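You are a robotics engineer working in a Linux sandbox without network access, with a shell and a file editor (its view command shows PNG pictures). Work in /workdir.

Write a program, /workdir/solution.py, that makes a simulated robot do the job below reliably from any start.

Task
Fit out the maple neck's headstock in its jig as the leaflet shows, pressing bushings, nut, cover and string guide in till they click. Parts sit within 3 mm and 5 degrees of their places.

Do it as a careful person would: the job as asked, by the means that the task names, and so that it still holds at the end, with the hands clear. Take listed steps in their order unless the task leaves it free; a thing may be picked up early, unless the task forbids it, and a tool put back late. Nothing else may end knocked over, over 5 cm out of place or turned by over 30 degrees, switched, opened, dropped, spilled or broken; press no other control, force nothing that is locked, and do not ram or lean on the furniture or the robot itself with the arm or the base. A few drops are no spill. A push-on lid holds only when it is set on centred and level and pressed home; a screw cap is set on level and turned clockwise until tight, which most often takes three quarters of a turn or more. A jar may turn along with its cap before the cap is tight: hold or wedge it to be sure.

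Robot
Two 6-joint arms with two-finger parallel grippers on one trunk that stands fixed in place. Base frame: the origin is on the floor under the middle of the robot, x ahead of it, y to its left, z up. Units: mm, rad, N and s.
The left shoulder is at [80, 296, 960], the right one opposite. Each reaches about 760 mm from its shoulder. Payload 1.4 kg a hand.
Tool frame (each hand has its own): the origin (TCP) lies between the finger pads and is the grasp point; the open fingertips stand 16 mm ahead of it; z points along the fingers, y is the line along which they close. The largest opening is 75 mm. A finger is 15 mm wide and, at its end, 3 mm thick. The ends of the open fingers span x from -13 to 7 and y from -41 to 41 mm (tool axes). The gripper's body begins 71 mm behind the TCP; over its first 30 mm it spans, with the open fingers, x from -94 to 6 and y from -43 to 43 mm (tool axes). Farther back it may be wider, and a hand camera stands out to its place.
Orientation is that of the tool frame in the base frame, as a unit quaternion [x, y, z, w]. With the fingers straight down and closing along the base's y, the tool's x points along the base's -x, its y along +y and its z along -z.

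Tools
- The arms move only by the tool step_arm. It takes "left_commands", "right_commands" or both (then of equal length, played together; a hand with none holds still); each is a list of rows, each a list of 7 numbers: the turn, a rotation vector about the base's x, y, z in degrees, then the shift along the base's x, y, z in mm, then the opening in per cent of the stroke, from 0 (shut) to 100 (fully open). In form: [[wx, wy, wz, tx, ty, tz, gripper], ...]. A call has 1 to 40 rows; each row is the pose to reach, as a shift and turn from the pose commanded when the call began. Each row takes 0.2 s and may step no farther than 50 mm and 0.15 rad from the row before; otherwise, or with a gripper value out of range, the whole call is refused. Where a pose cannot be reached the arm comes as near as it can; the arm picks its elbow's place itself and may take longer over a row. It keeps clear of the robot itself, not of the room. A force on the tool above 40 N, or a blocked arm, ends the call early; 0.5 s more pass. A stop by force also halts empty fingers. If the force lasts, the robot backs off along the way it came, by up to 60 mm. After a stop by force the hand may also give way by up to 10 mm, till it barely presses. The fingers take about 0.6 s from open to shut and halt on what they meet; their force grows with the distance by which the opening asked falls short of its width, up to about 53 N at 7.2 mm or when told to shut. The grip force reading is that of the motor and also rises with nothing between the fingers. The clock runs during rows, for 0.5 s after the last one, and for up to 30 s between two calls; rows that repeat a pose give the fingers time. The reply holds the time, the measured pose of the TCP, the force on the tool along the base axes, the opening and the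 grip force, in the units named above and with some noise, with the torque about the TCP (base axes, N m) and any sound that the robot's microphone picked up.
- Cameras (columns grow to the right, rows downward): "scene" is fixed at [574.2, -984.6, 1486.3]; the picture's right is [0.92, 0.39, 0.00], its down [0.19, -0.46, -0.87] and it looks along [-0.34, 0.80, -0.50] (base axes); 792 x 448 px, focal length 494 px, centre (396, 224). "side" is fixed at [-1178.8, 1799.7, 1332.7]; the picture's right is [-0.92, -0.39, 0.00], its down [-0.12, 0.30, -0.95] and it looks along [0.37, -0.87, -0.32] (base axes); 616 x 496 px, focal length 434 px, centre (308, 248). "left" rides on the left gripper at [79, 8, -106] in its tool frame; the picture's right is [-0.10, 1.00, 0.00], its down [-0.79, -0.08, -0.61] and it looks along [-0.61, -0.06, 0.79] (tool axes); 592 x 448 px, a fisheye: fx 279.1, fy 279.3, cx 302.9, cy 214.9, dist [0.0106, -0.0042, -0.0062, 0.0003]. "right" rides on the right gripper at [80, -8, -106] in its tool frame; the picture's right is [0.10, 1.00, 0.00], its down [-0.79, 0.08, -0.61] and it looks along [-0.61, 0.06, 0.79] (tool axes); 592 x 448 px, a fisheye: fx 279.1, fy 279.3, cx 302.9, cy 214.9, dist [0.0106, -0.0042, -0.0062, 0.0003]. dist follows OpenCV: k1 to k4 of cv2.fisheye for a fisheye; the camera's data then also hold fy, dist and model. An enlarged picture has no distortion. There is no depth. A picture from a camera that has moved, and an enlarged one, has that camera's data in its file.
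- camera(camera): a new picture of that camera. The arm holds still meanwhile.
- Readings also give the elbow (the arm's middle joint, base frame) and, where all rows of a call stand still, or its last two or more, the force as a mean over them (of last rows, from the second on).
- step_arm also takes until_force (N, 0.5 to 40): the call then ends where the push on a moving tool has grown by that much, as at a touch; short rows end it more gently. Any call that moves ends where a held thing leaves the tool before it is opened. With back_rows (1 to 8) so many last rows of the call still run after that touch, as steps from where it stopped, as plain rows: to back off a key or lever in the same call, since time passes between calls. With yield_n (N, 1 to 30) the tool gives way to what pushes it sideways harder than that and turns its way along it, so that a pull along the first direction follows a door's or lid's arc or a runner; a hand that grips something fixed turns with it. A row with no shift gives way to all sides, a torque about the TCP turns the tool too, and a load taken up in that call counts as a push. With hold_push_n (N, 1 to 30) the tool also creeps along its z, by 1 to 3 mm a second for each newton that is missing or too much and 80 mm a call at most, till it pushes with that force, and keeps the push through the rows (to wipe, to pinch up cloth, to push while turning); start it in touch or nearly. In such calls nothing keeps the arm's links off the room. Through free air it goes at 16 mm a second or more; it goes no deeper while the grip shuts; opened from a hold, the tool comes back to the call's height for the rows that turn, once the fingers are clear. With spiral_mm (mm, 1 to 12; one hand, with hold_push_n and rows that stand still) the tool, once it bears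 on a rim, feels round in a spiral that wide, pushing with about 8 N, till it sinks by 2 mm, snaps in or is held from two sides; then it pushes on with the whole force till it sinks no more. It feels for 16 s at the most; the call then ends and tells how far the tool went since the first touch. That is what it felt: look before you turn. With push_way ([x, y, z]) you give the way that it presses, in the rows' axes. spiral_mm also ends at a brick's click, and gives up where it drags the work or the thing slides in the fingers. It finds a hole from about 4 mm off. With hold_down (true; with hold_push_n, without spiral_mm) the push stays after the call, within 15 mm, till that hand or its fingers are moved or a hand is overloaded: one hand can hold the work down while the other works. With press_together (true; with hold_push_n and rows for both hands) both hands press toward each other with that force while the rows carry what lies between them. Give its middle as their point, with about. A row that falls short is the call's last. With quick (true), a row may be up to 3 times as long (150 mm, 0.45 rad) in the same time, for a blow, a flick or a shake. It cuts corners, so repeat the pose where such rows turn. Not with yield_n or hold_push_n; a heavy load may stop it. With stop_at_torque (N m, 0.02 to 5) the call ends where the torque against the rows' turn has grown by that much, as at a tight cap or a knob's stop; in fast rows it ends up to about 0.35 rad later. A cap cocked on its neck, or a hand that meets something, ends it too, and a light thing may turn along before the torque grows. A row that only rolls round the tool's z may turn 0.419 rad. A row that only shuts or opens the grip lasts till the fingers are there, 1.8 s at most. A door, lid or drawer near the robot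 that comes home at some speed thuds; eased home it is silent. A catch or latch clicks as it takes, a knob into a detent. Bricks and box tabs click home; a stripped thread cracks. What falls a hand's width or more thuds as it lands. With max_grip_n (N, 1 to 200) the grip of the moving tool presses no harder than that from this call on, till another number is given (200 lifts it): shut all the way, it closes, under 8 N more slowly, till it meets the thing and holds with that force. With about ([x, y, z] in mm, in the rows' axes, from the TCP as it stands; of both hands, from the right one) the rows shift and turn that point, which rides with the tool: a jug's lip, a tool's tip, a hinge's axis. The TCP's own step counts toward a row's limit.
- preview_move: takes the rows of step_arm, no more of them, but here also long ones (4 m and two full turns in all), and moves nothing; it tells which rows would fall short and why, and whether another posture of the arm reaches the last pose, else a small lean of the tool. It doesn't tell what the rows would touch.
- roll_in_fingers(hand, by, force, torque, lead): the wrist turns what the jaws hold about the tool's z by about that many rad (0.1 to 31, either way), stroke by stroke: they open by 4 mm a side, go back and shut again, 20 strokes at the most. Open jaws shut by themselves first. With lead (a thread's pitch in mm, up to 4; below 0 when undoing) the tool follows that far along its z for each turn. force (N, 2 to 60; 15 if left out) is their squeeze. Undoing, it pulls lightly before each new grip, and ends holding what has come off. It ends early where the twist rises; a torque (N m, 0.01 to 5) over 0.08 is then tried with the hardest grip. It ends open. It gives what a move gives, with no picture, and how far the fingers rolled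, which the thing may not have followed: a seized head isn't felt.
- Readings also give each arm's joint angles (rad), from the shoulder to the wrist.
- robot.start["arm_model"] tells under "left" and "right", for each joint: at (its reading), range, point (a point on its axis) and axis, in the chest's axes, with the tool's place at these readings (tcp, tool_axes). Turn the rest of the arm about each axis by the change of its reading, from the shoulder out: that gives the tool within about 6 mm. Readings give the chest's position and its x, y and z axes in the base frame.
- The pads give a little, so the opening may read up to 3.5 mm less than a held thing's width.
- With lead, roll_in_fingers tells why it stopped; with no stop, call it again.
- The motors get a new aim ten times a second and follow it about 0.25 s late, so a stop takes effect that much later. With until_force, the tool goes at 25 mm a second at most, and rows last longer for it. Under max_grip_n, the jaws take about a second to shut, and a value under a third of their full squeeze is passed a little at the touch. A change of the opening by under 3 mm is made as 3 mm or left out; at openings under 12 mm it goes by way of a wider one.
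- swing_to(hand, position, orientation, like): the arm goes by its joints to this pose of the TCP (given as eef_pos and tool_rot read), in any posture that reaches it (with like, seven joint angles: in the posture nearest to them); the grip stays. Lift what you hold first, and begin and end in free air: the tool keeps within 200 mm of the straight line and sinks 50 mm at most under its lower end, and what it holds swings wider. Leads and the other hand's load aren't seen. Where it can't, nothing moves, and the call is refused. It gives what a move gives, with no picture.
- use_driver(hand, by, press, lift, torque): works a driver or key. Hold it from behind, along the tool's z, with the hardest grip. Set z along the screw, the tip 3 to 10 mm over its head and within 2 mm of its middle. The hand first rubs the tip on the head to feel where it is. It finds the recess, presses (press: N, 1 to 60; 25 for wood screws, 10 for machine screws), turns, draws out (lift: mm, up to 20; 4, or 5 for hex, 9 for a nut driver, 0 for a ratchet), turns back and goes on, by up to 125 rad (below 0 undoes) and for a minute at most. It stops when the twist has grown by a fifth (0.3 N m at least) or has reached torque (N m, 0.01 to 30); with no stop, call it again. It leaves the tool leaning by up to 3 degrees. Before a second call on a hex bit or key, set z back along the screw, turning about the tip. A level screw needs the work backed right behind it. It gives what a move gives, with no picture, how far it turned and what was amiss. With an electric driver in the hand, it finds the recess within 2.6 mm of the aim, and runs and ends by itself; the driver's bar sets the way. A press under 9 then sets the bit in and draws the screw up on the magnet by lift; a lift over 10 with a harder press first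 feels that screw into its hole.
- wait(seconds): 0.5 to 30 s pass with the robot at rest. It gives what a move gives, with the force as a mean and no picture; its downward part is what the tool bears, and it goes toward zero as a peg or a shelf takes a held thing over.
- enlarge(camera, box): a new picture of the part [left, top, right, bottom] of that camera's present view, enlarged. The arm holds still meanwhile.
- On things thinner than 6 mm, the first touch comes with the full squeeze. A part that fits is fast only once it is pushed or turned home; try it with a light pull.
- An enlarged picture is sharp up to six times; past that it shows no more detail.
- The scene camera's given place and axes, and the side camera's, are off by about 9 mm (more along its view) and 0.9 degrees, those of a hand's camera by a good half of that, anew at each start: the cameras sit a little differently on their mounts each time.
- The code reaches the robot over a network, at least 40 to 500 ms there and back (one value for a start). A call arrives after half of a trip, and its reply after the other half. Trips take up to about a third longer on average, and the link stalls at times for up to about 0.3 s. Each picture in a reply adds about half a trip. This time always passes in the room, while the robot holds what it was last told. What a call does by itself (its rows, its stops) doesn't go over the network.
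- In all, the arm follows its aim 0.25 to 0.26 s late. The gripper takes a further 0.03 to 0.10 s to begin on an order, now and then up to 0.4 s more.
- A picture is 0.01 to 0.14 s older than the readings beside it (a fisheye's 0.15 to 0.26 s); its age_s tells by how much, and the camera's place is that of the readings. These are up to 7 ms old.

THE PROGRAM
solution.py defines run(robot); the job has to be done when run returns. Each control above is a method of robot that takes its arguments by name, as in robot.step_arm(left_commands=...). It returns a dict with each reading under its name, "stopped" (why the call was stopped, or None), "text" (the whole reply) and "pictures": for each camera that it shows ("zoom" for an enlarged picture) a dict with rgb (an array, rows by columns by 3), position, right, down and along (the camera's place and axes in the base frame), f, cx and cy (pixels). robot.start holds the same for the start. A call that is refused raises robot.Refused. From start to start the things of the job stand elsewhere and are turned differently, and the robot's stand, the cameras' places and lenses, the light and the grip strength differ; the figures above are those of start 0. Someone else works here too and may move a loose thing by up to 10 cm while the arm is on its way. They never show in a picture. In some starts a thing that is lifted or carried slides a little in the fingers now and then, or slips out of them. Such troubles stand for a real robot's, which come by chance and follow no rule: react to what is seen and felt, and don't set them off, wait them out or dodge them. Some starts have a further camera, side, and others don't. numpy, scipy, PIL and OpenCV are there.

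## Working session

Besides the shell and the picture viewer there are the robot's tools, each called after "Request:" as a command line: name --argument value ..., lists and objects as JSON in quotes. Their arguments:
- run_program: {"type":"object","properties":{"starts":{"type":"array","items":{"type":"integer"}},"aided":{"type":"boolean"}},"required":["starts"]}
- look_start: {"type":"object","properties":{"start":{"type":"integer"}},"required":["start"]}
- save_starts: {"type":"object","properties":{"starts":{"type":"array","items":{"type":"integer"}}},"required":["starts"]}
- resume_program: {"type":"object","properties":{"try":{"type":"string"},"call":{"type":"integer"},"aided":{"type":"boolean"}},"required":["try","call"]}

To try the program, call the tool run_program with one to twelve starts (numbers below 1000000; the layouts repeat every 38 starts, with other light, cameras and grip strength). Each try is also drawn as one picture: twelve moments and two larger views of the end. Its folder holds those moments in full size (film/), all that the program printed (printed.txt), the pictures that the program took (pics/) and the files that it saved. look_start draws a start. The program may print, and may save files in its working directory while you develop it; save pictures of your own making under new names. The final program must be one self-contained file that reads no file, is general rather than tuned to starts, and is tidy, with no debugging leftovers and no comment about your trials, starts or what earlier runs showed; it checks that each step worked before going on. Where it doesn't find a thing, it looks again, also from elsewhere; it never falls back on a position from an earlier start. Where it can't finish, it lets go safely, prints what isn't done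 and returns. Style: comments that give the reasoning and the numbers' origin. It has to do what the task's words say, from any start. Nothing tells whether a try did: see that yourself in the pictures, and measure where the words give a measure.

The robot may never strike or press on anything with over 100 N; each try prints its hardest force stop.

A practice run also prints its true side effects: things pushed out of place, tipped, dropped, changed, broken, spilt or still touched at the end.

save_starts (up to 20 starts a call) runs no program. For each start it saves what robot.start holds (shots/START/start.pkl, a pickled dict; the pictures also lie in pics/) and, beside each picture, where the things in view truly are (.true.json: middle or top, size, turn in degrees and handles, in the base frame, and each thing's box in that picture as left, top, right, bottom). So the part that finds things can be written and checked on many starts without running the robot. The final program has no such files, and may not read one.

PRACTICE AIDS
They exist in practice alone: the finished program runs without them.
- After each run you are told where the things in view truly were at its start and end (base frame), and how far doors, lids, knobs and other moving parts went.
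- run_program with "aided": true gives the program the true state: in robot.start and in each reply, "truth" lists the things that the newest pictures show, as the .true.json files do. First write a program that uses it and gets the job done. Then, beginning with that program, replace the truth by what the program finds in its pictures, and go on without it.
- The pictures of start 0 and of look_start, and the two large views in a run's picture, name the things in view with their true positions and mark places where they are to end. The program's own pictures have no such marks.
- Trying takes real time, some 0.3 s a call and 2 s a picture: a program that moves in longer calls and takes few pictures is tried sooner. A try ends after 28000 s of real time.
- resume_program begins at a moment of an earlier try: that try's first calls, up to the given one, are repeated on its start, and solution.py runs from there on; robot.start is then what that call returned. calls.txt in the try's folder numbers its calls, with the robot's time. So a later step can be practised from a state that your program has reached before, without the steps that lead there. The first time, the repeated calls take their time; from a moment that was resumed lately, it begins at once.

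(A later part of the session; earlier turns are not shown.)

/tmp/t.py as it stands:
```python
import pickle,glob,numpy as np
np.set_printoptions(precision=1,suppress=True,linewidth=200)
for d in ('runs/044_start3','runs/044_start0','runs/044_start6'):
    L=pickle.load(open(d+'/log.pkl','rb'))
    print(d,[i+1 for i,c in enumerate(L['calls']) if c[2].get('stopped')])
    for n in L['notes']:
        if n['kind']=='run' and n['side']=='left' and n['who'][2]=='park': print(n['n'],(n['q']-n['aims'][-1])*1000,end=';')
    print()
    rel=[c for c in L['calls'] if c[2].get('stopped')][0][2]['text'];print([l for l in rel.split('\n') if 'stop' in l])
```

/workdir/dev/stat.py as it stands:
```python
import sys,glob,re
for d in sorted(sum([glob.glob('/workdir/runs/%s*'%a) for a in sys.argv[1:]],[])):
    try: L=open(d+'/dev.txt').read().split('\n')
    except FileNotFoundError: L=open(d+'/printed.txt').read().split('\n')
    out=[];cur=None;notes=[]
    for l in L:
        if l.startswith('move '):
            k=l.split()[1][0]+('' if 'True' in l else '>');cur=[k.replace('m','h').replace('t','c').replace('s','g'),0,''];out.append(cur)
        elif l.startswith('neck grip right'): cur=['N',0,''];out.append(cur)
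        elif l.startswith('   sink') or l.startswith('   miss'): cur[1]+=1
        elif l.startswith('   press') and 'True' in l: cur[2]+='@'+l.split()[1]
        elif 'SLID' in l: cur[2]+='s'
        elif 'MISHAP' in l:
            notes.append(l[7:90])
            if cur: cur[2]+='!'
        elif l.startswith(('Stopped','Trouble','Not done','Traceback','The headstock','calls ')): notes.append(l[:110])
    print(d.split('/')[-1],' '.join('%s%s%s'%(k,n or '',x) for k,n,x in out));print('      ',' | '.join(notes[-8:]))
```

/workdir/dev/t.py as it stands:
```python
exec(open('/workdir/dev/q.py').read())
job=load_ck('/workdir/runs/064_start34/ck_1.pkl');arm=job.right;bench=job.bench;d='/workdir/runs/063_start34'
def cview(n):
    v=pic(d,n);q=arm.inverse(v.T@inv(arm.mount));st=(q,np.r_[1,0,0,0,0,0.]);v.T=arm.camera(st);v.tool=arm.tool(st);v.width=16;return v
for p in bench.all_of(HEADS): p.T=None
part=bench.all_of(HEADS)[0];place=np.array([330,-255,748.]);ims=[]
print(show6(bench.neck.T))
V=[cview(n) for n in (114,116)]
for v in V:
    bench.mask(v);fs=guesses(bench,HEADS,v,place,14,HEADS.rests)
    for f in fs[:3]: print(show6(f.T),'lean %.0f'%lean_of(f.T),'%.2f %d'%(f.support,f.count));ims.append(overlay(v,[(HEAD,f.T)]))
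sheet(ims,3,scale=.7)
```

Request:
run_program --starts '[32,70,108,146]' --aided true

```text
start 32: the program ran to its end; ended at 1408 s after 681 calls; force stops 0; side effects: none; picture: runs/066_start32/film.png
truly, at the start (base frame, mm): fretted maple neck middle [336.0, -22.0, 753.0], turned -89.0 degrees; gold machine head middle [426.0, -122.0, 760.0], turned 21.0 degrees; gold machine head middle [267.0, -156.0, 760.0], turned 7.0 degrees; gold machine head middle [418.0, -224.0, 760.0], turned -91.0 degrees; gold machine head middle [414.0, -277.0, 760.0], turned -32.0 degrees; gold machine head middle [484.0, -416.0, 760.0], turned 4.0 degrees; gold machine head middle [444.0, -347.0, 760.0], turned -91.0 degrees; gold bushing middle [421.0, 308.0, 757.0], turned -83.0 degrees; gold bushing middle [433.0, 261.0, 757.0], turned -93.0 degrees; gold bushing middle [432.0, 224.0, 757.0], turned -91.0 degrees; gold bushing middle [434.0, 183.0, 757.0], turned -100.0 degrees; gold bushing middle [425.0, 152.0, 757.0], turned -90.0 degrees; gold bushing middle [434.0, 114.0, 757.0], turned -93.0 degrees; truss rod cover middle [425.0, 65.0, 753.0], turned -90.0 degrees; silver string guide middle [425.0, 23.0, 753.0], turned -90.0 degrees; white string nut middle [425.0, -13.0, 757.0], turned -90.0 degrees
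truly, at the end (base frame, mm): fretted maple neck middle [525.0, -47.0, 784.0], turned -90.0 degrees; gold machine head middle [491.0, -302.0, 777.0], turned 90.0 degrees; gold machine head middle [492.0, -340.0, 777.0], turned 90.0 degrees; gold machine head middle [560.0, -302.0, 777.0], turned -90.0 degrees; gold machine head middle [560.0, -340.0, 777.0], turned -90.0 degrees; gold machine head middle [491.0, -265.0, 777.0], turned 90.0 degrees; gold machine head middle [559.0, -264.0, 777.0], turned -90.0 degrees; gold bushing middle [504.0, -340.0, 783.0], turned 170.0 degrees; gold bushing middle [504.0, -302.0, 783.0], turned 150.0 degrees; gold bushing middle [546.0, -340.0, 783.0], turned 150.0 degrees; gold bushing middle [504.0, -264.0, 783.0], turned 151.0 degrees; gold bushing middle [546.0, -302.0, 783.0], turned -150.0 degrees; gold bushing middle [546.0, -264.0, 783.0], turned -107.0 degrees; truss rod cover middle [525.0, -226.0, 783.0], turned -89.0 degrees; silver string guide middle [525.0, -283.0, 786.0], turned -119.0 degrees; white string nut middle [525.0, -187.0, 797.0], turned -90.0 degrees
The headstock is fitted out.
calls 681 pics 152 real 890 s cpu 93 s

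start 70: the program ran to its end; ended at 1532 s after 817 calls; force stops 0; side effects: none; picture: runs/066_start70/film.png
truly, at the start (base frame, mm): fretted maple neck middle [336.0, -22.0, 753.0], turned -89.0 degrees; gold machine head middle [426.0, -122.0, 760.0], turned 21.0 degrees; gold machine head middle [267.0, -156.0, 760.0], turned 6.0 degrees; gold machine head middle [418.0, -224.0, 760.0], turned -92.0 degrees; gold machine head middle [414.0, -278.0, 760.0], turned -32.0 degrees; gold machine head middle [484.0, -416.0, 760.0], turned 4.0 degrees; gold machine head middle [444.0, -347.0, 760.0], turned -91.0 degrees; gold bushing middle [421.0, 308.0, 757.0], turned -83.0 degrees; gold bushing middle [433.0, 261.0, 757.0], turned -93.0 degrees; gold bushing middle [432.0, 224.0, 757.0], turned -91.0 degrees; gold bushing middle [434.0, 182.0, 757.0], turned -100.0 degrees; gold bushing middle [425.0, 152.0, 757.0], turned -90.0 degrees; gold bushing middle [434.0, 114.0, 757.0], turned -93.0 degrees; truss rod cover middle [425.0, 65.0, 753.0], turned -90.0 degrees; silver string guide middle [425.0, 23.0, 753.0], turned -90.0 degrees; white string nut middle [425.0, -13.0, 757.0], turned -90.0 degrees
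truly, at the end (base frame, mm): fretted maple neck middle [524.0, -48.0, 784.0], turned -90.0 degrees; gold machine head middle [491.0, -303.0, 777.0], turned 90.0 degrees; gold machine head middle [491.0, -341.0, 777.0], turned 90.0 degrees; gold machine head middle [559.0, -265.0, 777.0], turned -90.0 degrees; gold machine head middle [559.0, -341.0, 777.0], turned -90.0 degrees; gold machine head middle [491.0, -265.0, 777.0], turned 90.0 degrees; gold machine head middle [559.0, -303.0, 777.0], turned -90.0 degrees; gold bushing middle [503.0, -341.0, 783.0], turned -140.0 degrees; gold bushing middle [503.0, -303.0, 783.0], turned 163.0 degrees; gold bushing middle [545.0, -341.0, 783.0], turned -179.0 degrees; gold bushing middle [503.0, -265.0, 783.0], turned 171.0 degrees; gold bushing middle [545.0, -303.0, 783.0], turned -134.0 degrees; gold bushing middle [545.0, -265.0, 783.0], turned -107.0 degrees; truss rod cover middle [524.0, -227.0, 783.0], turned -89.0 degrees; silver string guide middle [524.0, -284.0, 786.0], turned -120.0 degrees; white string nut middle [524.0, -188.0, 797.0], turned -90.0 degrees
The headstock is fitted out.
calls 817 pics 192 real 1005 s cpu 127 s

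start 108: the program ran to its end; ended at 1367 s after 721 calls; force stops 0; side effects: none; picture: runs/066_start108/film.png
truly, at the start (base frame, mm): fretted maple neck middle [336.0, -22.0, 753.0], turned -89.0 degrees; gold machine head middle [426.0, -122.0, 760.0], turned 21.0 degrees; gold machine head middle [267.0, -156.0, 760.0], turned 6.0 degrees; gold machine head middle [418.0, -224.0, 760.0], turned -92.0 degrees; gold machine head middle [414.0, -278.0, 760.0], turned -32.0 degrees; gold machine head middle [484.0, -416.0, 760.0], turned 4.0 degrees; gold machine head middle [444.0, -347.0, 760.0], turned -91.0 degrees; gold bushing middle [421.0, 308.0, 757.0], turned -83.0 degrees; gold bushing middle [433.0, 261.0, 757.0], turned -93.0 degrees; gold bushing middle [432.0, 224.0, 757.0], turned -91.0 degrees; gold bushing middle [434.0, 182.0, 757.0], turned -100.0 degrees; gold bushing middle [425.0, 152.0, 757.0], turned -90.0 degrees; gold bushing middle [434.0, 114.0, 757.0], turned -93.0 degrees; truss rod cover middle [425.0, 65.0, 753.0], turned -90.0 degrees; silver string guide middle [425.0, 23.0, 753.0], turned -90.0 degrees; white string nut middle [425.0, -13.0, 757.0], turned -90.0 degrees
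truly, at the end (base frame, mm): fretted maple neck middle [525.0, -47.0, 784.0], turned -90.0 degrees; gold machine head middle [491.0, -303.0, 777.0], turned 90.0 degrees; gold machine head middle [491.0, -341.0, 777.0], turned 90.0 degrees; gold machine head middle [559.0, -303.0, 777.0], turned -90.0 degrees; gold machine head middle [559.0, -341.0, 777.0], turned -90.0 degrees; gold machine head middle [491.0, -265.0, 777.0], turned 90.0 degrees; gold machine head middle [559.0, -265.0, 777.0], turned -90.0 degrees; gold bushing middle [504.0, -340.0, 783.0], turned 170.0 degrees; gold bushing middle [504.0, -302.0, 783.0], turned 133.0 degrees; gold bushing middle [546.0, -340.0, 783.0], turned 151.0 degrees; gold bushing middle [504.0, -264.0, 783.0], turned 121.0 degrees; gold bushing middle [546.0, -302.0, 783.0], turned -164.0 degrees; gold bushing middle [546.0, -264.0, 783.0], turned -122.0 degrees; truss rod cover middle [525.0, -226.0, 783.0], turned -90.0 degrees; silver string guide middle [525.0, -283.0, 786.0], turned -150.0 degrees; white string nut middle [525.0, -187.0, 797.0], turned -90.0 degrees
The headstock is fitted out.
calls 721 pics 168 real 905 s cpu 116 s

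start 146: the program ran to its end; ended at 1421 s after 717 calls; force stops 0; side effects: none; picture: runs/066_start146/film.png
truly, at the start (base frame, mm): fretted maple neck middle [336.0, -22.0, 753.0], turned -89.0 degrees; gold machine head middle [426.0, -122.0, 760.0], turned 21.0 degrees; gold machine head middle [267.0, -156.0, 760.0], turned 6.0 degrees; gold machine head middle [418.0, -224.0, 760.0], turned -92.0 degrees; gold machine head middle [414.0, -278.0, 760.0], turned -32.0 degrees; gold machine head middle [484.0, -416.0, 760.0], turned 4.0 degrees; gold machine head middle [444.0, -347.0, 760.0], turned -91.0 degrees; gold bushing middle [421.0, 308.0, 757.0], turned -83.0 degrees; gold bushing middle [433.0, 261.0, 757.0], turned -93.0 degrees; gold bushing middle [432.0, 224.0, 757.0], turned -91.0 degrees; gold bushing middle [434.0, 182.0, 757.0], turned -100.0 degrees; gold bushing middle [425.0, 152.0, 757.0], turned -90.0 degrees; gold bushing middle [434.0, 114.0, 757.0], turned -93.0 degrees; truss rod cover middle [425.0, 65.0, 753.0], turned -90.0 degrees; silver string guide middle [425.0, 23.0, 753.0], turned -90.0 degrees; white string nut middle [425.0, -13.0, 757.0], turned -90.0 degrees
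truly, at the end (base frame, mm): fretted maple neck middle [525.0, -48.0, 784.0], turned -90.0 degrees; gold machine head middle [491.0, -303.0, 777.0], turned 90.0 degrees; gold machine head middle [491.0, -341.0, 777.0], turned 90.0 degrees; gold machine head middle [559.0, -303.0, 777.0], turned -90.0 degrees; gold machine head middle [559.0, -341.0, 777.0], turned -90.0 degrees; gold machine head middle [491.0, -265.0, 777.0], turned 90.0 degrees; gold machine head middle [559.0, -265.0, 777.0], turned -90.0 degrees; gold bushing middle [503.0, -340.0, 783.0], turned -157.0 degrees; gold bushing middle [503.0, -302.0, 783.0], turned 148.0 degrees; gold bushing middle [545.0, -341.0, 783.0], turned 164.0 degrees; gold bushing middle [503.0, -264.0, 783.0], turned 156.0 degrees; gold bushing middle [545.0, -303.0, 783.0], turned -119.0 degrees; gold bushing middle [545.0, -265.0, 783.0], turned -92.0 degrees; truss rod cover middle [524.0, -227.0, 783.0], turned -89.0 degrees; silver string guide middle [524.0, -284.0, 786.0], turned -119.0 degrees; white string nut middle [524.0, -188.0, 797.0], turned -90.0 degrees
The headstock is fitted out.
calls 717 pics 159 real 919 s cpu 109 s
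```

```bash
cd /workdir && python3 dev/stat.py 066 2>&1 | head -40; for s in 32 70 108 146; do echo == $s; grep -n "MISHAP\|Trouble" runs/066_start$s/dev.txt; grep "^find\|^sight left" runs/066_start$s/dev.txt | head -8; done; cp -r dev/src dev/src_v3a
```

```text
066_start108 h2 h1 h1 h1 h1 h1 N1 b1@19 b1@25 b> b! b1@19 b> b1@25 b> b1@25 b> b1@25 n1@19 c2@19 g1@14
       the bushing is no longer where it was | The headstock is fitted out. | calls 721 pics 168 real 905 s cpu 116 s
066_start146 h2 h1 h1 h1 h1 h2 N3 b1@19 b1@19 b> b1@19 b> b1@25 b> b1@25 b> b1@25 n1@14 c1@19 g1@14
       The headstock is fitted out. | calls 717 pics 159 real 919 s cpu 109 s
066_start32 h1 h1 h1 h1 h1 h1 N1 b1@14 b1@19 b> b2@25 b> b1@25 b> b1@19 b> b2@19 n1@9 c1@19 g2@14
       The headstock is fitted out. | calls 681 pics 152 real 890 s cpu 93 s
066_start70 h1 h1 h1 h1 h1 h1 N4! N3 b1@19 b1@19 b> b2@19 b> b1@25 b> b1@19 b> b1@25 n1@14 c1@19 g1@19
       a post does not stand in its hole | The headstock is fitted out. | calls 817 pics 192 real 1005 s cpu 127 s
== 32
find [ 346.47 -263.93  739.45    1.96   -2.33    2.83] 0.9973474801061007 377
find [ 511.83 -305.76  739.01   -0.1     0.02   -0.24] 0.9905660377358491 530
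sight left (0, 500, 26.0) 5 0 [21.76 10.74 -4.79] 0.88 261
sight left (0, 500, 26.0) 25 -40 [ 9.32 -4.44  1.42] 0.86 235
sight left (0, 480, 26.0) 0 50 [-4.59  0.36 -0.32] 0.89 178
sight left (0, 430, 26.0) 30 0 [ 1.5   0.31 -0.11] 0.96 208
sight left (0, 400, 26.0) 15 80 [-0.63 -0.5   0.52] 0.84 211
sight left (0, 480, 26.0) 10 -80 [-0.06 -0.31 -0.32] 0.82 206
== 70
189:MISHAP a post does not stand in its hole
find [ 341.23 -268.3   739.11    1.57   -2.5     2.38] 0.9682539682539683 378
find [ 512.47 -305.59  739.78    0.06   -0.23   -0.46] 0.9056603773584906 530
sight left (0, 500, 26.0) 5 0 [18.35 -0.31 -4.41] 0.86 255
sight left (0, 500, 26.0) 25 -40 [ 2.17 -0.7   1.4 ] 0.92 251
sight left (0, 480, 26.0) 0 50 [-4.14  0.31 -0.58] 0.92 171
sight left (0, 430, 26.0) 30 0 [ 1.91 -0.35  0.06] 0.97 208
sight left (0, 400, 26.0) 15 80 [-0.42 -0.09  0.59] 0.96 210
sight left (0, 480, 26.0) 10 -80 [-0.11  0.08  0.22] 0.86 205
== 108
257:MISHAP the bushing is no longer where it was
find [ 345.66 -264.76  736.73    2.25   -2.93    3.3 ] 0.9787798408488063 377
find [ 511.74 -305.46  739.44    0.07    0.03   -0.36] 0.9415094339622642 530
sight left (0, 500, 26.0) 5 0 [21.98 -0.07  0.24] 0.89 254
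sight left (0, 500, 26.0) 25 -40 [ 0.45 -1.68  2.32] 0.88 240
sight left (0, 480, 26.0) 0 50 [-4.43  0.76 -0.39] 0.91 171
sight left (0, 430, 26.0) 30 0 [ 0.82 -0.58 -0.16] 0.97 206
sight left (0, 400, 26.0) 15 80 [-0.4  -0.11  0.49] 0.93 237
sight left (0, 480, 26.0) 10 -80 [ 0.1  -0.01 -0.17] 0.81 206
== 146
find [ 341.91 -269.52  746.82    2.13   -2.44    2.73] 1.0 380
find [ 512.   -304.91  739.28    0.07    0.03   -0.34] 0.9867924528301887 530
sight left (0, 500, 26.0) 5 0 [18.35  0.85  4.49] 0.89 253
sight left (0, 500, 26.0) 25 -40 [2.07 1.85 1.02] 0.89 225
sight left (0, 480, 26.0) 0 50 [-4.31  0.87 -0.61] 0.88 165
sight left (0, 430, 26.0) 30 0 [ 0.82 -0.26 -0.02] 0.97 208
sight left (0, 400, 26.0) 15 80 [-0.51 -0.58  0.54] 0.88 217
sight left (0, 480, 26.0) 10 -80 [-0.36 -0.31 -0.38] 0.82 220
```

```bash
cd /workdir && cat dev/lib.py; python3 dev/t.py
```

```text
import sys,glob,pickle,os,json,time
from PIL import Image,ImageDraw
for _f in sorted(glob.glob('/workdir/dev/src/*.py')): exec(compile(open(_f).read(),_f,'exec'))
np.set_printoptions(precision=2,suppress=True,linewidth=170)
def overlay(view,items,text='',floor=-1e9,out=None):
    a=np.array(view.lens['rgb']);a=np.where(view.clear[...,None]>0,a,(a*0.6+[0,0,70]).astype('u1'))
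    im=Image.fromarray(a.astype('u1'));d=ImageDraw.Draw(im)
    for k,(sh,T) in enumerate(items):
        for u in view.edges(sh,T,floor)[2]: d.rectangle([u[0],u[1],u[0]+1,u[1]+1],fill=['red','lime','cyan','magenta'][k%4])
    d.text((3,3),text,fill='red')
    return im
def sheet(ims,cols,out='v/a.png',scale=1):
    w=max(i.width for i in ims);h=max(i.height for i in ims);M=Image.new('RGB',(w*cols,h*((len(ims)+cols-1)//cols)))
    for k,i in enumerate(ims): M.paste(i,(k%cols*w,k//cols*h))
    if scale!=1: M=M.resize((int(M.width*scale),int(M.height*scale)),Image.LANCZOS)
    M.save(out)
def sfm_views():
    st,V,X=pickle.load(open('/workdir/dev/sfm3.pkl','rb'));Q,t,s=pickle.load(open('/workdir/dev/align.pkl','rb'))
    for v in V:
        T=np.eye(4);T[:3,3]=s*Q@v['P']+t;T[:3,:3]=Q@v['Rt'];v['T']=T
    return st,V
def camT(c):
    T=np.eye(4);T[:3,:3]=Rotation.from_matrix(np.array([c['right'],c['down'],c['along']]).T).as_matrix();T[:3,3]=c['position'];return T
def show6(T): s=six_of(T);return np.r_[s[:3],np.degrees(s[3:])]
from scipy.optimize import least_squares
from scipy.spatial import cKDTree
def measure(build,p0,views,fixed=(),reaches=(1.5,1,.6,.4,.3),floor=-1e9,quiet=False,sig=None):
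    """build(p) -> list of (shape,T) or per-view list via callable; refines parameters"""
    names=[k for k in p0 if k not in fixed];x=np.array([p0[k] for k in names],float);x00=x.copy()
    P=lambda x:type('P',(),{**p0,**dict(zip(names,x))})
    def contours(x):
        items=build(P(x));out=[]
        for i,v in enumerate(views):
            it=items(i) if callable(items) else items
            e=[(v.edges(sh,T,floor),T) for sh,T in it]
            out.append((np.vstack([a[2] for a,T in e]),np.vstack([a[3] for a,T in e]),np.vstack([a[1] for a,T in e]),np.concatenate([v.lens['f']/carry(inv(v.T)@T,a[0])[:,2] for a,T in e])))
        return out
    for rg in reaches:
        M=[]
        for v,(px,n,tone,sc) in zip(views,contours(x)):
            if len(px)<3: M.append(None);continue
            d,s=find_edges(v,px,n,tone,np.maximum(rg*sc,2));ok=s>0.06
            M.append((px[ok]+d[ok,None]*n[ok],px[ok],n[ok],sc[ok]))
        def res(x):
            r=[]
            for m,(px,n,tone,sc) in zip(M,contours(x)):
                if m is None or not len(m[0]): continue
                j=cKDTree(np.c_[px,n*8]).query(np.c_[m[1],m[2]*8])[1]
                nn=unit(n[j]+m[2]);r.append(((m[0]-px[j])*nn).sum(1)/m[3]*np.minimum(1,m[3]/5))
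            return np.concatenate(r)
        r0=res(x);J=np.array([np.clip((res(x+0.05*e)-res(x-0.05*e))/0.1,-30,30) for e in np.eye(len(x))]).T;dx=np.zeros(len(x))
        for _ in range(10):
            w=1/(1+((r0+J@dx)/(rg/3))**2)**2;H=J.T@(J*w[:,None])+0.05*np.eye(len(x));dx=-np.linalg.solve(H,J.T@(r0*w)+0.05*(x-x00))
        x=x+dx
    sd=np.sqrt(np.diag(np.linalg.inv(H)))*0.15
    if not quiet: print(len(r0),'pts med %.3f'%np.median(np.abs(r0+J@dx)),' '.join('%s=%.2f%s'%(k,v,'(%.1f)'%s if s>0.1 else '') for k,v,s in zip(names,x,sd)))
    return P(x)
def crop(view,items,P,mm,out=440,floor=-1e9,text=''):
    u=view.project(np.array(P,float));h=mm*view.lens['f']/norm(view.T[:3,3]-P)
    im=Image.fromarray(view.lens['rgb']).transform((out,out),Image.EXTENT,(u[0]-h+.5,u[1]-h+.5,u[0]+h+.5,u[1]+h+.5),Image.BICUBIC);d=ImageDraw.Draw(im)
    for k,(sh,T) in enumerate(items):
        for q in (view.edges(sh,T,floor)[2]-u+h)*out/2/h: d.rectangle([q[0]-.5,q[1]-.5,q[0]+.5,q[1]+.5],fill=['red','lime','cyan','magenta'][k%4])
    d.text((2,2),text,fill='red');return im
class Run:
    def __init__(s,n):
        s.dir=n if os.path.isdir(str(n)) else sorted(glob.glob('/workdir/runs/%03d_*'%int(n)))[0]
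        s.log=pickle.load(open(s.dir+'/log.pkl','rb'))
        fs=[f for f in sorted(glob.glob(s.dir+'/pics/*.png'),key=lambda f:int(os.path.basename(f).split('_')[0])) if not os.path.basename(f).startswith('000_')]
        s.info={v['n']:v for v in s.log['views']};s.files={}
        k=max(0,len(fs)-len(s.log['views']))
        for v in s.log['views']:
            if k<len(fs): s.files[v['n']]=fs[k];k+=1
    def view(s,n,hide=None):
        v=s.info[n];w=View(dict(v['lens'],rgb=np.array(Image.open(s.files[n]).convert('RGB'))),v['T']);w.tool=v['tool'];w.width=v['width'];w.n=n;w.side=v['side'];w.state=v['state']
        if hide is not None: hide_fingers(w,hide)
        return w
    def fits(s,lo=0,hi=1e9): return [f for f in s.log['notes'] if f['kind']=='fit' and lo<=f['views'][-1]<=hi]
    def show(s,lo,hi,cols=4,scale=.75,hide=1.5,out='v/a.png'):
        ims=[]
        for n in s.info:
            if lo<=n<=hi:
                fs=[f for f in s.fits(n,n) if f['shape']!='?']
                best={}
                for f in fs: best[f['shape'],tuple((f['T'][:2,3]/15).round())]=f
                ims.append(overlay(s.view(n,hide),[(globals()[f['shape']],f['T']) for f in best.values()],'%d '%n+' '.join('%s %.2f/%d'%(f['shape'],f['support'],f['count']) for f in best.values())))
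        sheet(ims,cols,out,scale)
def load_ck(path):
    G=globals()
    class U(pickle.Unpickler):
        def persistent_load(s,n): return None if n=='robot' else G[n]
        def find_class(s,m,n):
            if m in('<run_path>','solution','__main__'):
                o=G[n.split('.')[0]]
                for a in n.split('.')[1:]: o=getattr(o,a)
                return o
            return super().find_class(m,n)
    return U(open(path,'rb')).load()
[ 305.76 -341.54  740.55    0.02    0.05   -0.78]
[ 345.29 -268.68  769.94  -54.55  -97.08  -35.88] lean 108 0.25 253
[ 351.89 -273.18  754.47  -45.06 -101.51  -37.98] lean 108 0.24 246
[ 341.15 -256.04  756.13   -5.48    1.35  107.37] lean 5 0.20 212
[ 326.12 -280.01  788.    -85.64  120.57   32.98] lean 142 0.15 163
[ 346.5  -261.38  768.44    2.83 -103.85    4.03] lean 104 0.27 261
[ 356.35 -260.81  764.    -63.51  -74.62   77.79] lean 88 0.26 271
```

```bash
cd /workdir && sed -n 150,250p runs/066_start70/dev.txt | cut -c1-190; echo; sed -n 245,275p runs/066_start108/dev.txt | cut -c1-190
```

```text
      at [-186.19   26.8   -28.74    0.09    0.17    0.45] elbow 2.06
   neck left [-0.03 -0.03 -0.42  0.14 -0.    0.01] 0.89 184 w 55.2
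      at [-184.42   26.47  -29.4     0.06    0.26    0.79] elbow 2.18
   neck right [-0.13  0.03 -0.03  0.47 -0.04  0.04] 0.96 148 w 43.7
      at [-187.44   27.     54.65    0.92   -0.46    0.41] elbow 1.96
   neck left [-0.03  0.   -0.09  0.81  0.13  0.02] 0.89 186 w 55.2
      at [-187.16   27.32   53.67    0.95   -0.22    0.37] elbow 2.06
   neck right [ 0.06  0.01 -0.49 -0.04 -0.11 -0.08] 0.96 147 w 43.7
      at [  2.87 -11.23  51.41  -2.01  -0.4    0.33] elbow 0.97
   neck left [ 0.   -0.02  0.03 -0.44 -0.12 -0.05] 0.91 185 w 55.2
      at [  1.23 -13.34  58.3   -4.47  -8.18  -0.56] elbow 1.26
   heel [ 10.16 -14.97  10.49]
   neck left [ 0.01  0.04 -0.01  0.41  0.23 -0.02] 0.84 186 w 55.2
      at [ -1.26 -12.18  53.74  -5.34  -0.75   0.01] elbow 1.11
   heel down [ -1.04 -14.66   0.51]
   neck right [-0.07  0.01  0.28  0.47 -0.5  -0.02] 0.95 148 w 43.7
      at [ -0.84 -12.58  54.2   -5.25  -0.82   0.16] elbow 0.97
   neck right [ 0.09  0.02  0.02  0.07  0.08 -0.14] 0.97 147 w 43.7
      at [ 2.06 -1.29 32.17 -2.81 -0.95  0.27] elbow 0.98
   miss 32.0 [-1.06  1.3   1.38] [1.   3.18 1.55]
   neck right [-0.07  0.01  0.09 -0.38  0.05 -0.01] 0.95 147 w 43.7
      at [-0.9   0.37 34.27 -3.13 -0.82  0.02] elbow 0.99
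   miss 32.0 [ 1.9  -0.36 -0.71] [0.32 4.26 2.13]
   neck right [ 0.01  0.01 -0.12  0.01  0.06 -0.05] 0.98 147 w 43.7
      at [ 1.4   1.41 33.53 -3.   -0.69  0.21] elbow 0.97
   miss 32.0 [-0.4  -1.4   0.02] [1.18 4.05 1.92]
   neck right [-0.01 -0.01  0.12 -0.06  0.02 -0.  ] 0.93 147 w 43.7
      at [ 0.61 -0.28 33.98 -2.97 -0.89  0.21] elbow 0.99
   miss 32.0 [ 0.4   0.29 -0.43] [1.04 3.42 1.92]
   neck right [ 0.04  0.01 -0.09  0.47  0.08 -0.03] 0.97 147 w 43.7
      at [-1.49  0.05 14.2  -1.13 -0.25 -0.12] elbow 1.03
   down 0.0
   neck right [-0.09  0.06 -0.12 -1.07 -0.02 -0.01] 0.95 147 w 43.7
      at [-0.7  -0.63  7.13 -0.56 -0.49 -0.1 ] elbow 1.07
   down 0.0
   neck right [ 0.04 -0.03  0.32  0.13  0.43 -0.04] 0.92 146 w 43.7
      at [ 2.6  -0.47  0.1   0.23 -0.09  0.09] elbow 1.06
neck [ 1.15 -0.5   0.96  0.01 -0.06  0.05] [ 1.14 -0.5   0.96  0.01 -0.04  0.05] 0.99 0.99 145
post [-1.15  0.15 -0.04 -0.02 -0.    0.  ] 0.48 113
MISHAP a post does not stand in its hole
   neck right [ 0.83  0.34  0.27  0.01 -0.04  0.07] 0.86 227 w 61.7
   land 3 [ 0.47  0.78 -0.8 ] [-0.68  0.78  0.54]
   neck left [-0.57  0.47 -0.53  0.04  0.15  0.2 ] 0.74 226 w 73.3
   land 4 [-0.93 -1.   -0.01] [ 0.57 -0.66  1.05]
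   neck right [-0.5  -1.8  -0.64  0.09  0.24 -0.47] 0.91 149 w 43.9
      at [ 1.34 -0.13  0.99  0.02 -0.08 -0.03] elbow 1.08
   neck left [ 0.93 -0.31  0.47 -0.23 -0.09  0.01] 0.87 182 w 55.2
      at [ 1.45 -0.06  0.55  0.07  0.09  0.17] elbow 1.03
   neck right [-0.04  0.01 -0.03 -0.02 -0.05  0.02] 0.90 149 w 43.9
      at [ 1.36 -0.13  1.02  0.   -0.13 -0.02] elbow 1.08
find [ 325.56 -282.38  740.86   -0.19   -0.27    1.  ] 0.9973544973544973 378
sight right (0, 20, 14.0) 25 -40 [-0.02 -0.28  0.04] 1.00 327
sight right (0, 20, 14.0) 0 50 [-0.36  0.18  0.16] 1.00 308
sight right (0, 80, 14.0) 30 0 [ 0.38 -0.4   0.14] 1.00 267
sight right (0, 100, 14.0) 15 80 [0.55 0.76 0.09] 1.00 201
sight right (0, 20, 14.0) 10 -80 [0.19 0.16 0.45] 1.00 323
sight right (0, 260, 26.0) 25 -40 [0.22 0.65 0.37] 0.99 141
   line [ 0.01  0.2  -0.2   0.03  0.06  0.02] 0.95 241
   line [ 0.55  0.3   0.06  0.09  0.08 -0.06] 0.98 162
   seated machine head [ 0.33 -0.3  -0.23  0.32 -0.54  0.08] 0.78 354
   seated machine head [-0.33  0.44 -0.01  0.08 -0.17 -0.11] 0.96 357
   seated machine head [ 0.26 -0.36 -0.03 -0.04 -0.21 -0.06] 0.85 355
   seated machine head [-0.35  0.48 -0.09  0.23 -0.23 -0.15] 0.97 323
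   seated machine head [ 0.31 -0.37  0.05 -0.07 -0.24  0.01] 0.86 375
   seated machine head [-0.27  0.34 -0.03 -0.22 -0.31  0.05] 0.95 315
neck grip right roll 0 y 134 tilt 0 room 0.44
neck grip left roll 0 y 481 tilt 0 room 0.53
   line [ 0.56  0.04  0.08 -0.04  0.08 -0.12] 0.97 179
   neck right [ 1.19  0.5   0.32  0.11 -0.02 -0.12] 0.91 232 w 61.7
   land 4 [-0.5  -0.61 -0.35] [1.63 1.79 1.8 ]
   neck left [ 0.88  0.02 -0.04 -0.12  0.1   0.08] 0.83 221 w 73.3
   land 1 [ 0.74 -0.34  1.24] [0. 0. 0.]
   neck right [ 0.51  0.13 -0.43 -0.09 -0.18  0.12] 0.99 149 w 43.9
      at [-186.37   28.99  -29.04    0.09   -0.      1.12] elbow 2.06
   neck left [-0.71 -1.09  0.77 -0.07  0.59  0.07] 0.88 173 w 55.0
      at [-185.91   28.26  -28.62   -0.05    0.47    1.33] elbow 2.22
   neck right [-0.03  0.05 -0.33 -0.13  0.01  0.01] 0.99 149 w 43.9
      at [-186.18   28.56   56.69    0.13   -0.75    1.17] elbow 1.96
   neck left [-0.04  0.01 -0.1   0.63  0.03  0.02] 0.88 181 w 55.0
      at [-186.94   28.43   55.84    0.45   -0.62    1.09] elbow 2.11
   neck right [-0.04  0.02 -0.36 -0.11 -0.21 -0.02] 0.95 150 w 43.9
      at [  2.07 -11.06  52.37  -2.41  -0.68   0.16] elbow 0.97
   neck left [ 0.04  0.03  0.11 -0.06 -0.12  0.01] 0.89 177 w 55.0
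      at [  1.47 -12.67  59.18  -4.57  -8.23  -0.46] elbow 1.28
   heel [  9.59 -14.42  10.21]
   neck left [ 0.02 -0.05 -0.03  0.16 -0.03 -0.  ] 0.86 180 w 55.0
      at [ -0.49 -11.34  54.31  -5.41  -0.52   0.09] elbow 1.11
   heel down [ -1.09 -13.92   0.54]
   neck right [ 0.06  0.01  0.57  0.71 -0.04 -0.18] 0.99 148 w 43.7
      at [ -0.29 -11.48  55.17  -5.34  -0.73   0.01] elbow 0.96
   neck right [-0.06  0.    0.06 -0.14  0.11 -0.12] 0.95 148 w 43.7
      at [-0.97  0.   32.83 -3.01 -0.42  0.06] elbow 0.99
   miss 32.0 [ 1.61 -0.09  0.76] [0.64 3.08 1.58]
   neck right [ 0.04  0.03 -0.12 -0.11  0.06 -0.09] 0.97 147 w 43.7
      at [ 1.39 -1.49 41.88 -4.01 -0.62  0.09] elbow 0.95
   miss 32.0 [-0.73  1.41 -8.3 ] [1.67 3.01 1.9 ]
   neck right [-0.01 -0.01 -0.02  0.12  0.08 -0.02] 0.98 147 w 43.7
      at [ 0.13  0.07 33.75 -3.23 -0.47  0.05] elbow 0.98
   miss 32.0 [ 0.52 -0.15 -0.16] [ 1.34  3.84 -0.54]
   neck right [-0.08 -0.01  0.06  0.97 -0.05  0.04] 0.95 148 w 43.7
      at [-1.65  0.68 10.87 -0.87 -0.18 -0.05] elbow 1.03

   #332 heard: snap
   press 25 [ 1.4   0.08 -8.66] True tilt 0
   line [-2.1  -0.44 -0.61 -0.09  0.15 -0.28] 0.98 98
   seated bushing [ 0.17 -0.41 -0.04 -1.09  0.63  0.  ] 0.94 62
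move bushing [421.   216.65 751.74  -0.01  -0.01  -0.08] cost 1.30 left [297.54  35.23 739.44   0.     0.   -30.  ] False tilt 5 lean 0
   see bushing [420.68 216.85 751.72  -0.03  -0.02  -0.08] 0.98 154
   land 2 [-1.28 -0.19 -1.14] [-1.1  -0.65  0.42]
   grip [ 1.38 -0.49  1.07] 13.0
   held [ 0.34 -0.04  0.28 -0.06  2.53  0.  ] 0.96 111
move bushing [296.93  35.5  739.44   0.     0.   -30.  ] cost 0.10 right [ 534.99 -348.38  778.45    0.24   -0.06 -119.87] True tilt 5 lean 0
   see bushing [299.82  43.96 739.44  -0.    -0.   -30.  ] 0.00 154
   see bushing [299.31  30.91 739.44  -0.     0.   -30.  ] 0.00 176
MISHAP the bushing is no longer where it was
scan left [296.93  35.5  740.  ] 10
   hint [296.93  35.5  746.  ] [([301.0, 32.0, 746.0], 180, 0.0), ([315.0, 22.0, 744.0], 0, 0.0)]
   hint [331.93  35.5  746.  ] [([318.0, 22.0, 746.0], 180, 0.0), ([315.0, 22.0, 744.0], 0, 0.0)]
   hint [314.43  65.81 746.  ] [([332.0, 76.0, 746.0], 180, 0.0), ([318.0, 78.0, 744.0], 0, 0.0)]
   hint [279.43  65.81 746.  ] [([270.0, 72.0, 746.0], 180, 0.0), ([297.0, 54.0, 744.0], 0, 0.0)]
   hint [261.93  35.5  746.  ] [([242.0, 33.0, 748.0], 103, 0.23), ([269.0, 51.0, 746.0], 180, 0.0)]
   hint [279.43   5.19 746.  ] [([273.0, 5.0, 746.0], 180, 0.0), ([280.0, 1.0, 746.0], 68, 0.0)]
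   hint [314.43   5.19 746.  ] [([330.0, -13.0, 746.0], 180, 0.1), ([316.0, 25.0, 744.0], 0, 0.0)]
   see bushing [316.16  95.94 740.     0.01   0.04   0.  ] 0.92 157
move bushing [316.16  95.94 740.     0.01   0.04   0.  ] cost 0.32 right [ 534.99 -348.38  778.45    0.2    -0.11  -89.87] True tilt 10 lean 0
   see bushing [317.29  96.38 739.99  -0.07   0.04   0.  ] 0.98 153
   land 2 [-0.2  -0.03  0.01] [-1.67 -0.33 -1.33]
   grip [ 0.07  0.09 -0.03] 13.0
   held [ 0.09  0.31  0.3  -0.18  0.59 -0.  ] 0.99 111
   base [-1.72 -0.01 -0.19  0.03  0.06 -0.11] 0.98 61
   post [ 0.94 -0.35  0.01] 0.72 113
   land 1 [-0.47  0.45  0.4 ] [0. 0. 0.]
   land   [2.25 0.47 1.6 ] [ 0.12 12.1  -0.26]
```

```bash
cd /workdir && cat dev/src/h_neck.py
```

```text
# --------------------------------------------------------------------------- carrying the neck

POSTS = POCKET + HEADS.top - NECK_SEAT  # how far above its seat the neck meets the posts
CRADLE_END = 568.0  # along the neck: on this edge of the cradle it turns while its head is up


class NeckCarry:
    """Both hands take the neck to the jig and lay its heel in the cradle. Then the right one lowers the headstock.

    A far jig is reached only with the fingers leaning outward. The neck creeps in any grip that is
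    not flat on its sides, so it is gripped upright and rolled along with the hands.
    """

    WEIGHT = 5.0  # N, from how far the arms sink under it
    HIGH = POSTS + 28  # two arms that hold one thing keep their height only to some 10 mm

    def __init__(self, eyes):
        self.eyes, self.bench, self.arms = eyes, eyes.bench, eyes.arms
        self.right, self.left = self.arms
        self.start, self.seat = self.bench.neck.T, raised(self.bench.jig.T, NECK_SEAT)
        self.seat[:2, 3] = np.mean([carry(head.T, (0, 0, 30)) for head in self.bench.all_of(HEADS)], 0)[:2]
        self.openings = {self.right: 62, self.left: 73}  # the neck is 44 and 55 mm wide at the hands
        plans = {}
        for self.roll in range(0, 19, 2):
            plans[self.roll] = (self.choose(self.right, (135, 128, 160), 90),
                                self.choose(self.left, (480, 440, 400), -90))
        self.roll = min(plans, key=lambda roll: (roll / 8) ** 2 + sum(cost for cost, _ in plans[roll]))
        self.grips = {arm: grip for arm, (_, grip) in zip(self.arms, plans[self.roll])}
        for arm, grip in self.grips.items():  # DEV
            print('neck grip', arm.side, 'roll', self.roll, 'y %.0f tilt %.0f room %.2f' % (grip[1, 3], lean_of(grip @ spin(y=180)), arm.room(self.over(POSTS) @ grip)))  # DEV
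        self.bias = {arm: np.zeros(3) for arm in self.arms}  # what each hand's aim has been found to need

    def over(self, head, heel=0.0, back=0.0, aside=0.0, roll=0.0):
        """The rolled neck's pose with its headstock's middle and its heel's low edge so high over their seats.

        It is drawn `back` mm toward its head, and the heel lies `aside` mm outward.
        """
        roll = max(roll, self.roll)
        pitch, yaw = np.degrees([heel + 29 * np.sin(np.radians(roll)) - head, -aside]) / CRADLE_END
        return self.seat @ shift(0, -back, head + 3) @ spin(pitch, 0, yaw) @ spin(y=-roll) @ shift(z=-3)

    def choose(self, arm, places, yaw):
        """The best grip (tool pose in the neck's frame) at one of the places along the neck, and its cost."""
        tilts = range(-10, 41, 5)  # farther tilted, the camera would meet the posts
        grid = np.array(list(itertools.product(places, tilts)))
        grips = np.array([shift(y=y) @ pinch(18, 6, tilt, yaw) for y, tilt in grid])
        stations = self.start, self.over(self.HIGH, 30, 10, 9), self.over(self.HIGH), self.over(self.roll / 2)
        tools = np.array([T @ grips for T in stations])
        points = hand_points(self.openings[arm]) @ np.swapaxes(tools[..., :3, :3], -1, -2) + tools[..., None, :3, 3]
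        clear = self.bench.clearance(points, self.bench.neck).min((0, 2))
        cost = (3 * np.maximum(0, 1 - arm.room(tools).min(0) / 0.2) ** 2 + 3 * np.maximum(0, 1 - clear) ** 2
                + (((grid - (places[0], 0)) / (150, 50)) ** 2).sum(1))
        return cost.min(), grips[cost.argmin()]

    def holders(self):
        return [arm for arm in self.arms if arm.held is not None]

    def rehearse(self):
        """Where the posts seem to the right arm when it is bent as it will be with the neck, which will hide them."""
        arm = self.right
        arm.opening = self.openings[arm]
        self.eyes.go(arm, turned(self.over(POSTS + 18) @ self.grips[arm], arm.pivots[0], [-9])[0])
        tips = self.over(POSTS)[:3, 3]
        return carry(inv(self.eyes.lined_up(arm, self.bench.jig, (0, 0, PLATE), 75).error), tips) - tips

    def see(self, arm, T, spread):
        view = hide_fingers(arm.look(around(carry(arm.tool(), (25, 0, 0)), 90)))
        place = view.tool[:3, 3]
        fit = Fit(NECK, [view], T, spread, 3.0, frame=shift(*place))
        for pitch in (0, 4, -4, 8, -8, 12, -12):  # it may have slid, or swung down at its other end
            if fit.support < 0.7:
                guess = shift(*place) @ spin(x=pitch) @ shift(*-place) @ T
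                fit = max(fit, locate(NECK, view, guess, place, 12, 3, (0, -5, -10)), key=lambda other: other.support)
        print('   neck', arm.side, s6(shift(*-view.tool[:3, 3]) @ fit.T @ inv(T) @ shift(*view.tool[:3, 3])), '%.2f %d' % (fit.support, fit.count), 'w %.1f' % arm.width)  # DEV
        if fit.support < 0.55:
            raise Failure(f'the neck is not at the {arm.side} hand')
        return fit.T

    def regard(self, arm):
        """See how the neck sits in a hand. Gives its pose."""
        T = self.see(arm, arm.tool() @ arm.held, (2, 2, 2, 0.04, 0.04, 0.02))
        arm.held = inv(arm.tool()) @ T
        print('      at', s6(inv(self.seat) @ T), 'elbow %.2f' % arm.q[2])  # DEV
        return T

    def handy(self, arm, T):
        """The neck's pose T, rolled as far as the arm needs to reach its grip."""
        rolls = range(19) if T[2, 3] > BENCH + 15 else [0]  # on the bench there is no room to roll
        poses = np.array([T @ shift(z=18) @ spin(y=-roll) @ shift(z=-18) for roll in rolls])
        return poses[np.minimum(arm.room(shift(z=40) @ poses @ self.grips[arm]), 0.1).argmax()]

    def take(self, T, arms):
        """Grip the neck, which lies at T, with those of the arms that don't hold it yet."""
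        free, seen = [arm for arm in arms if arm.held is None], {}
        self.eyes.busy = list(arms)
        for arm in free:
            arm.opening = self.openings[arm]
            arm.travel(raised(self.handy(arm, T) @ self.grips[arm], 40), max(CRUISE + 30, T[2, 3] + 60))
        for arm in free:
            seen[arm] = self.handy(arm, self.see(arm, T, (2, 2, 1, 0.005, 0.005, 0.01)))
            arm.land(seen[arm] @ self.grips[arm], (0, 0, 0), (1.5, 1.5))
        for arm in free:
            arm.opening, arm.held = 0, inv(arm.tool()) @ seen[arm]
        run_arms({arm: [arm.q_aim] for arm in arms})
        for arm in arms:
            self.regard(arm)
            arm.load = self.WEIGHT / 2

    def goal(self, arm, T):
        """The hand's pose that has the neck at T. The grip keeps its planned turn, so that no errors add up."""
        tool = T @ self.grips[arm]
        tool[:3, 3] = (T @ inv(arm.held))[:3, 3] + self.bias[arm]
        return tool

    def bring(self, way, step):
        """Carry the neck through a list of poses."""
        plans = {arm: [arm.tool()] for arm in self.holders()}
        for T in way:
            count = max(len(between(poses[-1], self.goal(arm, T), step)) for arm, poses in plans.items())
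            for arm, poses in plans.items():
                poses += between(poses[-1], self.goal(arm, T), count=count)
        run_arms({arm: arm.aims(arm.through(poses[1:] + poses[-1:] * 2)) for arm, poses in plans.items()})
        if any(arm.width < 30 for arm in plans):
            raise Failure('a hand has lost the neck')

    def set_heel(self):
        """Lay the heel between the cradle's cheeks, which stand 12 mm high and leave it 2.7 mm on each side.

        Rolled by 8 degrees or more, its near edge dips in from well outside, and it slides home against the near cheek.
        """
        left, end = self.left, (-29, CRADLE_END, 0)
        for aside in (9, 14, 6, 18):
            left.load = self.WEIGHT / 2
            self.bring([self.over(self.HIGH, 26, 10, aside, 8)] * 2 + [self.over(self.HIGH, 8, 10, aside, 8)], 8)
            print('   heel', carry(inv(self.seat) @ self.regard(left), end) - end)  # DEV
            left.load = 0
            self.bring([self.over(self.HIGH, 0, 10, aside, 8), self.over(self.HIGH, -3, 10, -9, 8),
                        self.over(self.HIGH, -3, 10, -5)], 3)
            off = carry(inv(self.seat) @ self.regard(left), end) - end
            print('   heel down', off)  # DEV
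            if off[2] < 5 and off[0] < 4:
                return
        raise Failure('the heel does not go into the cradle')

    def hover(self, offset, height):
        """Come down to `height` over the seat, again and again, till the holes are within about 1 mm of the posts.

        The hand comes from the side each time, so that the base joint takes up its play the same way.
        """
        arm, loop = self.right, ((11, 0), (11, 14), (11, 14), (11, 0), (0, 0))
        for count in range(1, 13):
            self.bring([self.over(height + up, 0, back, -6) for up, back in loop], 4)
            miss = (self.over(height) - self.regard(arm))[:3, 3] + offset
            print('   miss', height, miss, self.bias[arm])  # DEV
            if max(norm(miss[:2]) / 1.1, -miss[2] / 3.5) < 0.9 + 0.1 * count:
                return
            # The neck turns about its heel, so the holes move 1.3 times as far as the hand. Heights scatter most.
            self.bias[arm] = np.clip(self.bias[arm] + miss / (1.3, 1, 2) / min(0.7 + 0.5 * count, 3), -14, 14)

    def lower_head(self, offset):
        """Lower the headstock over the posts, which the holes clear by 2.2 mm, and then over their collars."""
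        arm = self.right
        rows = 21 * np.sin(np.radians(self.roll))  # the near holes lie so much lower, the far ones higher
        offset = offset + (0, 0, 1.5)  # the links bend under the load, unread
        self.bias[arm] = offset + (0, 3, 0)  # the heel drags in the cradle

        def height():
            return (self.regard(arm) - self.seat)[2, 3] - offset[2]

        for aside in [np.zeros(3)] * 2 + list(ring(0, 0, 0, 2.5, 7)[[0, 3, 6, 2, 5, 1, 4]]):
            if height() < POSTS - rows - 5:
                break
            arm.load = 0.65 * self.WEIGHT
            self.bring([self.over(POSTS + rows + 14, 0, 0, -6)], 4)
            self.hover(offset + aside, POSTS + rows + 5)
            self.bring([self.over(POSTS - rows - 5, 0, 0, -6)], 3)
            arm.load = 0.35 * self.WEIGHT
            self.bring([self.over(POSTS - rows - 9, 0, 0, -6)], 3)
        else:
            raise Failure('the posts do not enter the holes')
        arm.load, self.bias[arm] = 0, offset
        rest = self.over(1.5 * rows, 0, 0, -6)  # its near edge rests on the machine heads
        self.bring([rest], 3)
        # The collars are 7 mm high and leave under 1 mm of play. Strokes to and fro pass the place where it drops.
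        for way in ring(0, 0, 0, 1, 7)[[0, 3, 6, 2, 5, 1, 4] * 2]:
            print('   down', 1.5 * rows)  # DEV
            if height() < 1.5 * rows + 1.2:
                break
            arm.push(shift(*2 * way) @ self.goal(arm, rest), 3 * way + DOWN, (0, 0, 0), 6)
        arm.ease()

    def release(self, arms):
        """Open slowly, so that a rolled neck settles flat in the fingers, and rise."""
        for part in (0, 0.15, 0.3, 1):
            for arm in arms:
                arm.opening, arm.load, arm.held = self.openings[arm] - 16 * (1 - part), 0, None
            run_arms({arm: [arm.q_aim] * 2 for arm in arms})
        for arm in arms:
            arm.move(raised(arm.tool(), 50), 10)

    def carry_across(self):
        self.take(self.start, self.arms)
        self.bring([raised(self.start, 15)], 5)
        self.bring([raised(self.start, NECK_SEAT + self.HIGH)] * 2, 15)
        for arm in self.arms:
            self.regard(arm)
        self.bring([self.over(self.HIGH, 30, 10)], 20)
        self.bias[self.right][2] = 0.6 * (self.over(self.HIGH) - self.regard(self.right))[2, 3]
        self.set_heel()
        self.release([self.left])
        self.eyes.park(self.right)

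    def measure(self):
        """See how the neck lies on the jig, free of the hands."""
        arm, middle = self.right, carry(self.seat, (0, 20, HEADSTOCK))
        self.eyes.go(arm, vantage(arm, middle, 85, 10))
        view = self.bench.mask(arm.look(around(middle, 80)))
        fit = locate(NECK, view, self.seat, middle, 20, 3, range(0, 36, 7))
        if fit.support < 0.6:
            raise Failure('the neck is not on the jig')
        flat = shift(*fit.T[:3, 3]) @ spin(z=yaw_of(fit.T))
        level = Fit(NECK, [view], flat, (3, 3, 3, 0.005, 0.005, 0.01), 2.0)  # it tells the height better
        print('neck', s6(inv(self.seat) @ fit.T), s6(inv(self.seat) @ level.T), '%.2f %.2f %d' % (fit.support, level.support, fit.count))  # DEV
        self.bench.neck = Thing(NECK, (level if level.support > fit.support - 0.05 else fit).T)
        return self.bench.neck.T, view

    def see_posts(self, neck, view):
        """See that a post stands in each hole, and where."""
        view.uncover()
        hide_fingers(view)
        for head in self.bench.all_of(HEADS):
            post = neck @ shift(z=-NECK_SEAT) @ head.seat
            fit = Fit(POST, [view], post, (1.5, 1.5, 0.3, 0.002, 0.002, 0.002), 2.0, neck[2, 3] + HEADSTOCK + 0.5)
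            print('post', s6(inv(post) @ fit.T), '%.2f %d' % (fit.support, fit.count))  # DEV
            if fit.support < 0.5:
                raise Failure('a post does not stand in its hole')
            head.T = fit.T

    def run(self):
        offset = self.rehearse()
        self.carry_across()
        for _ in range(4):
            try:
                self.lower_head(offset)
            except Failure:
                print('MISHAP in lower_head')  # DEV
                if self.right.width > 30:  # one that has slipped out is simply taken up again
                    raise
            self.release([self.right])
            T, view = self.measure()
            if abs(T[2, 3] - self.seat[2, 3]) < 2.8 and lean_of(inv(self.seat) @ T) < 0.9:
                return self.see_posts(T, view)
            self.take(T, [self.right])
        raise Failure('the neck does not come to lie flat')

    def retreat(self):
        """After a mishap: lay the neck back where it was taken."""
        for arm in self.holders():
            if arm.width < 30:
                self.release([arm])
        T = self.regard(self.holders()[0]) if self.holders() else self.bench.neck.T
        if abs(T[2, 3] - BENCH) > 3 or lean_of(T) > 1:
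            self.take(T, self.arms)
            top = self.seat[2, 3] + self.HIGH
            self.bias = {arm: np.zeros(3) for arm in self.arms}
            if T[0, 3] > self.seat[0, 3] - 100:
                self.bring([raised(self.regard(self.right), 20), self.over(self.HIGH, 30, 10)], 4)
            else:
                self.bring([raised(T, 20)], 4)
            self.bring([raised(self.start, top - BENCH)] * 2 + [raised(self.start, 12)], 15)
            for arm in self.arms:
                arm.load = 0
            self.bring([self.start], 3)
        if self.holders():
            self.release(self.holders())
```

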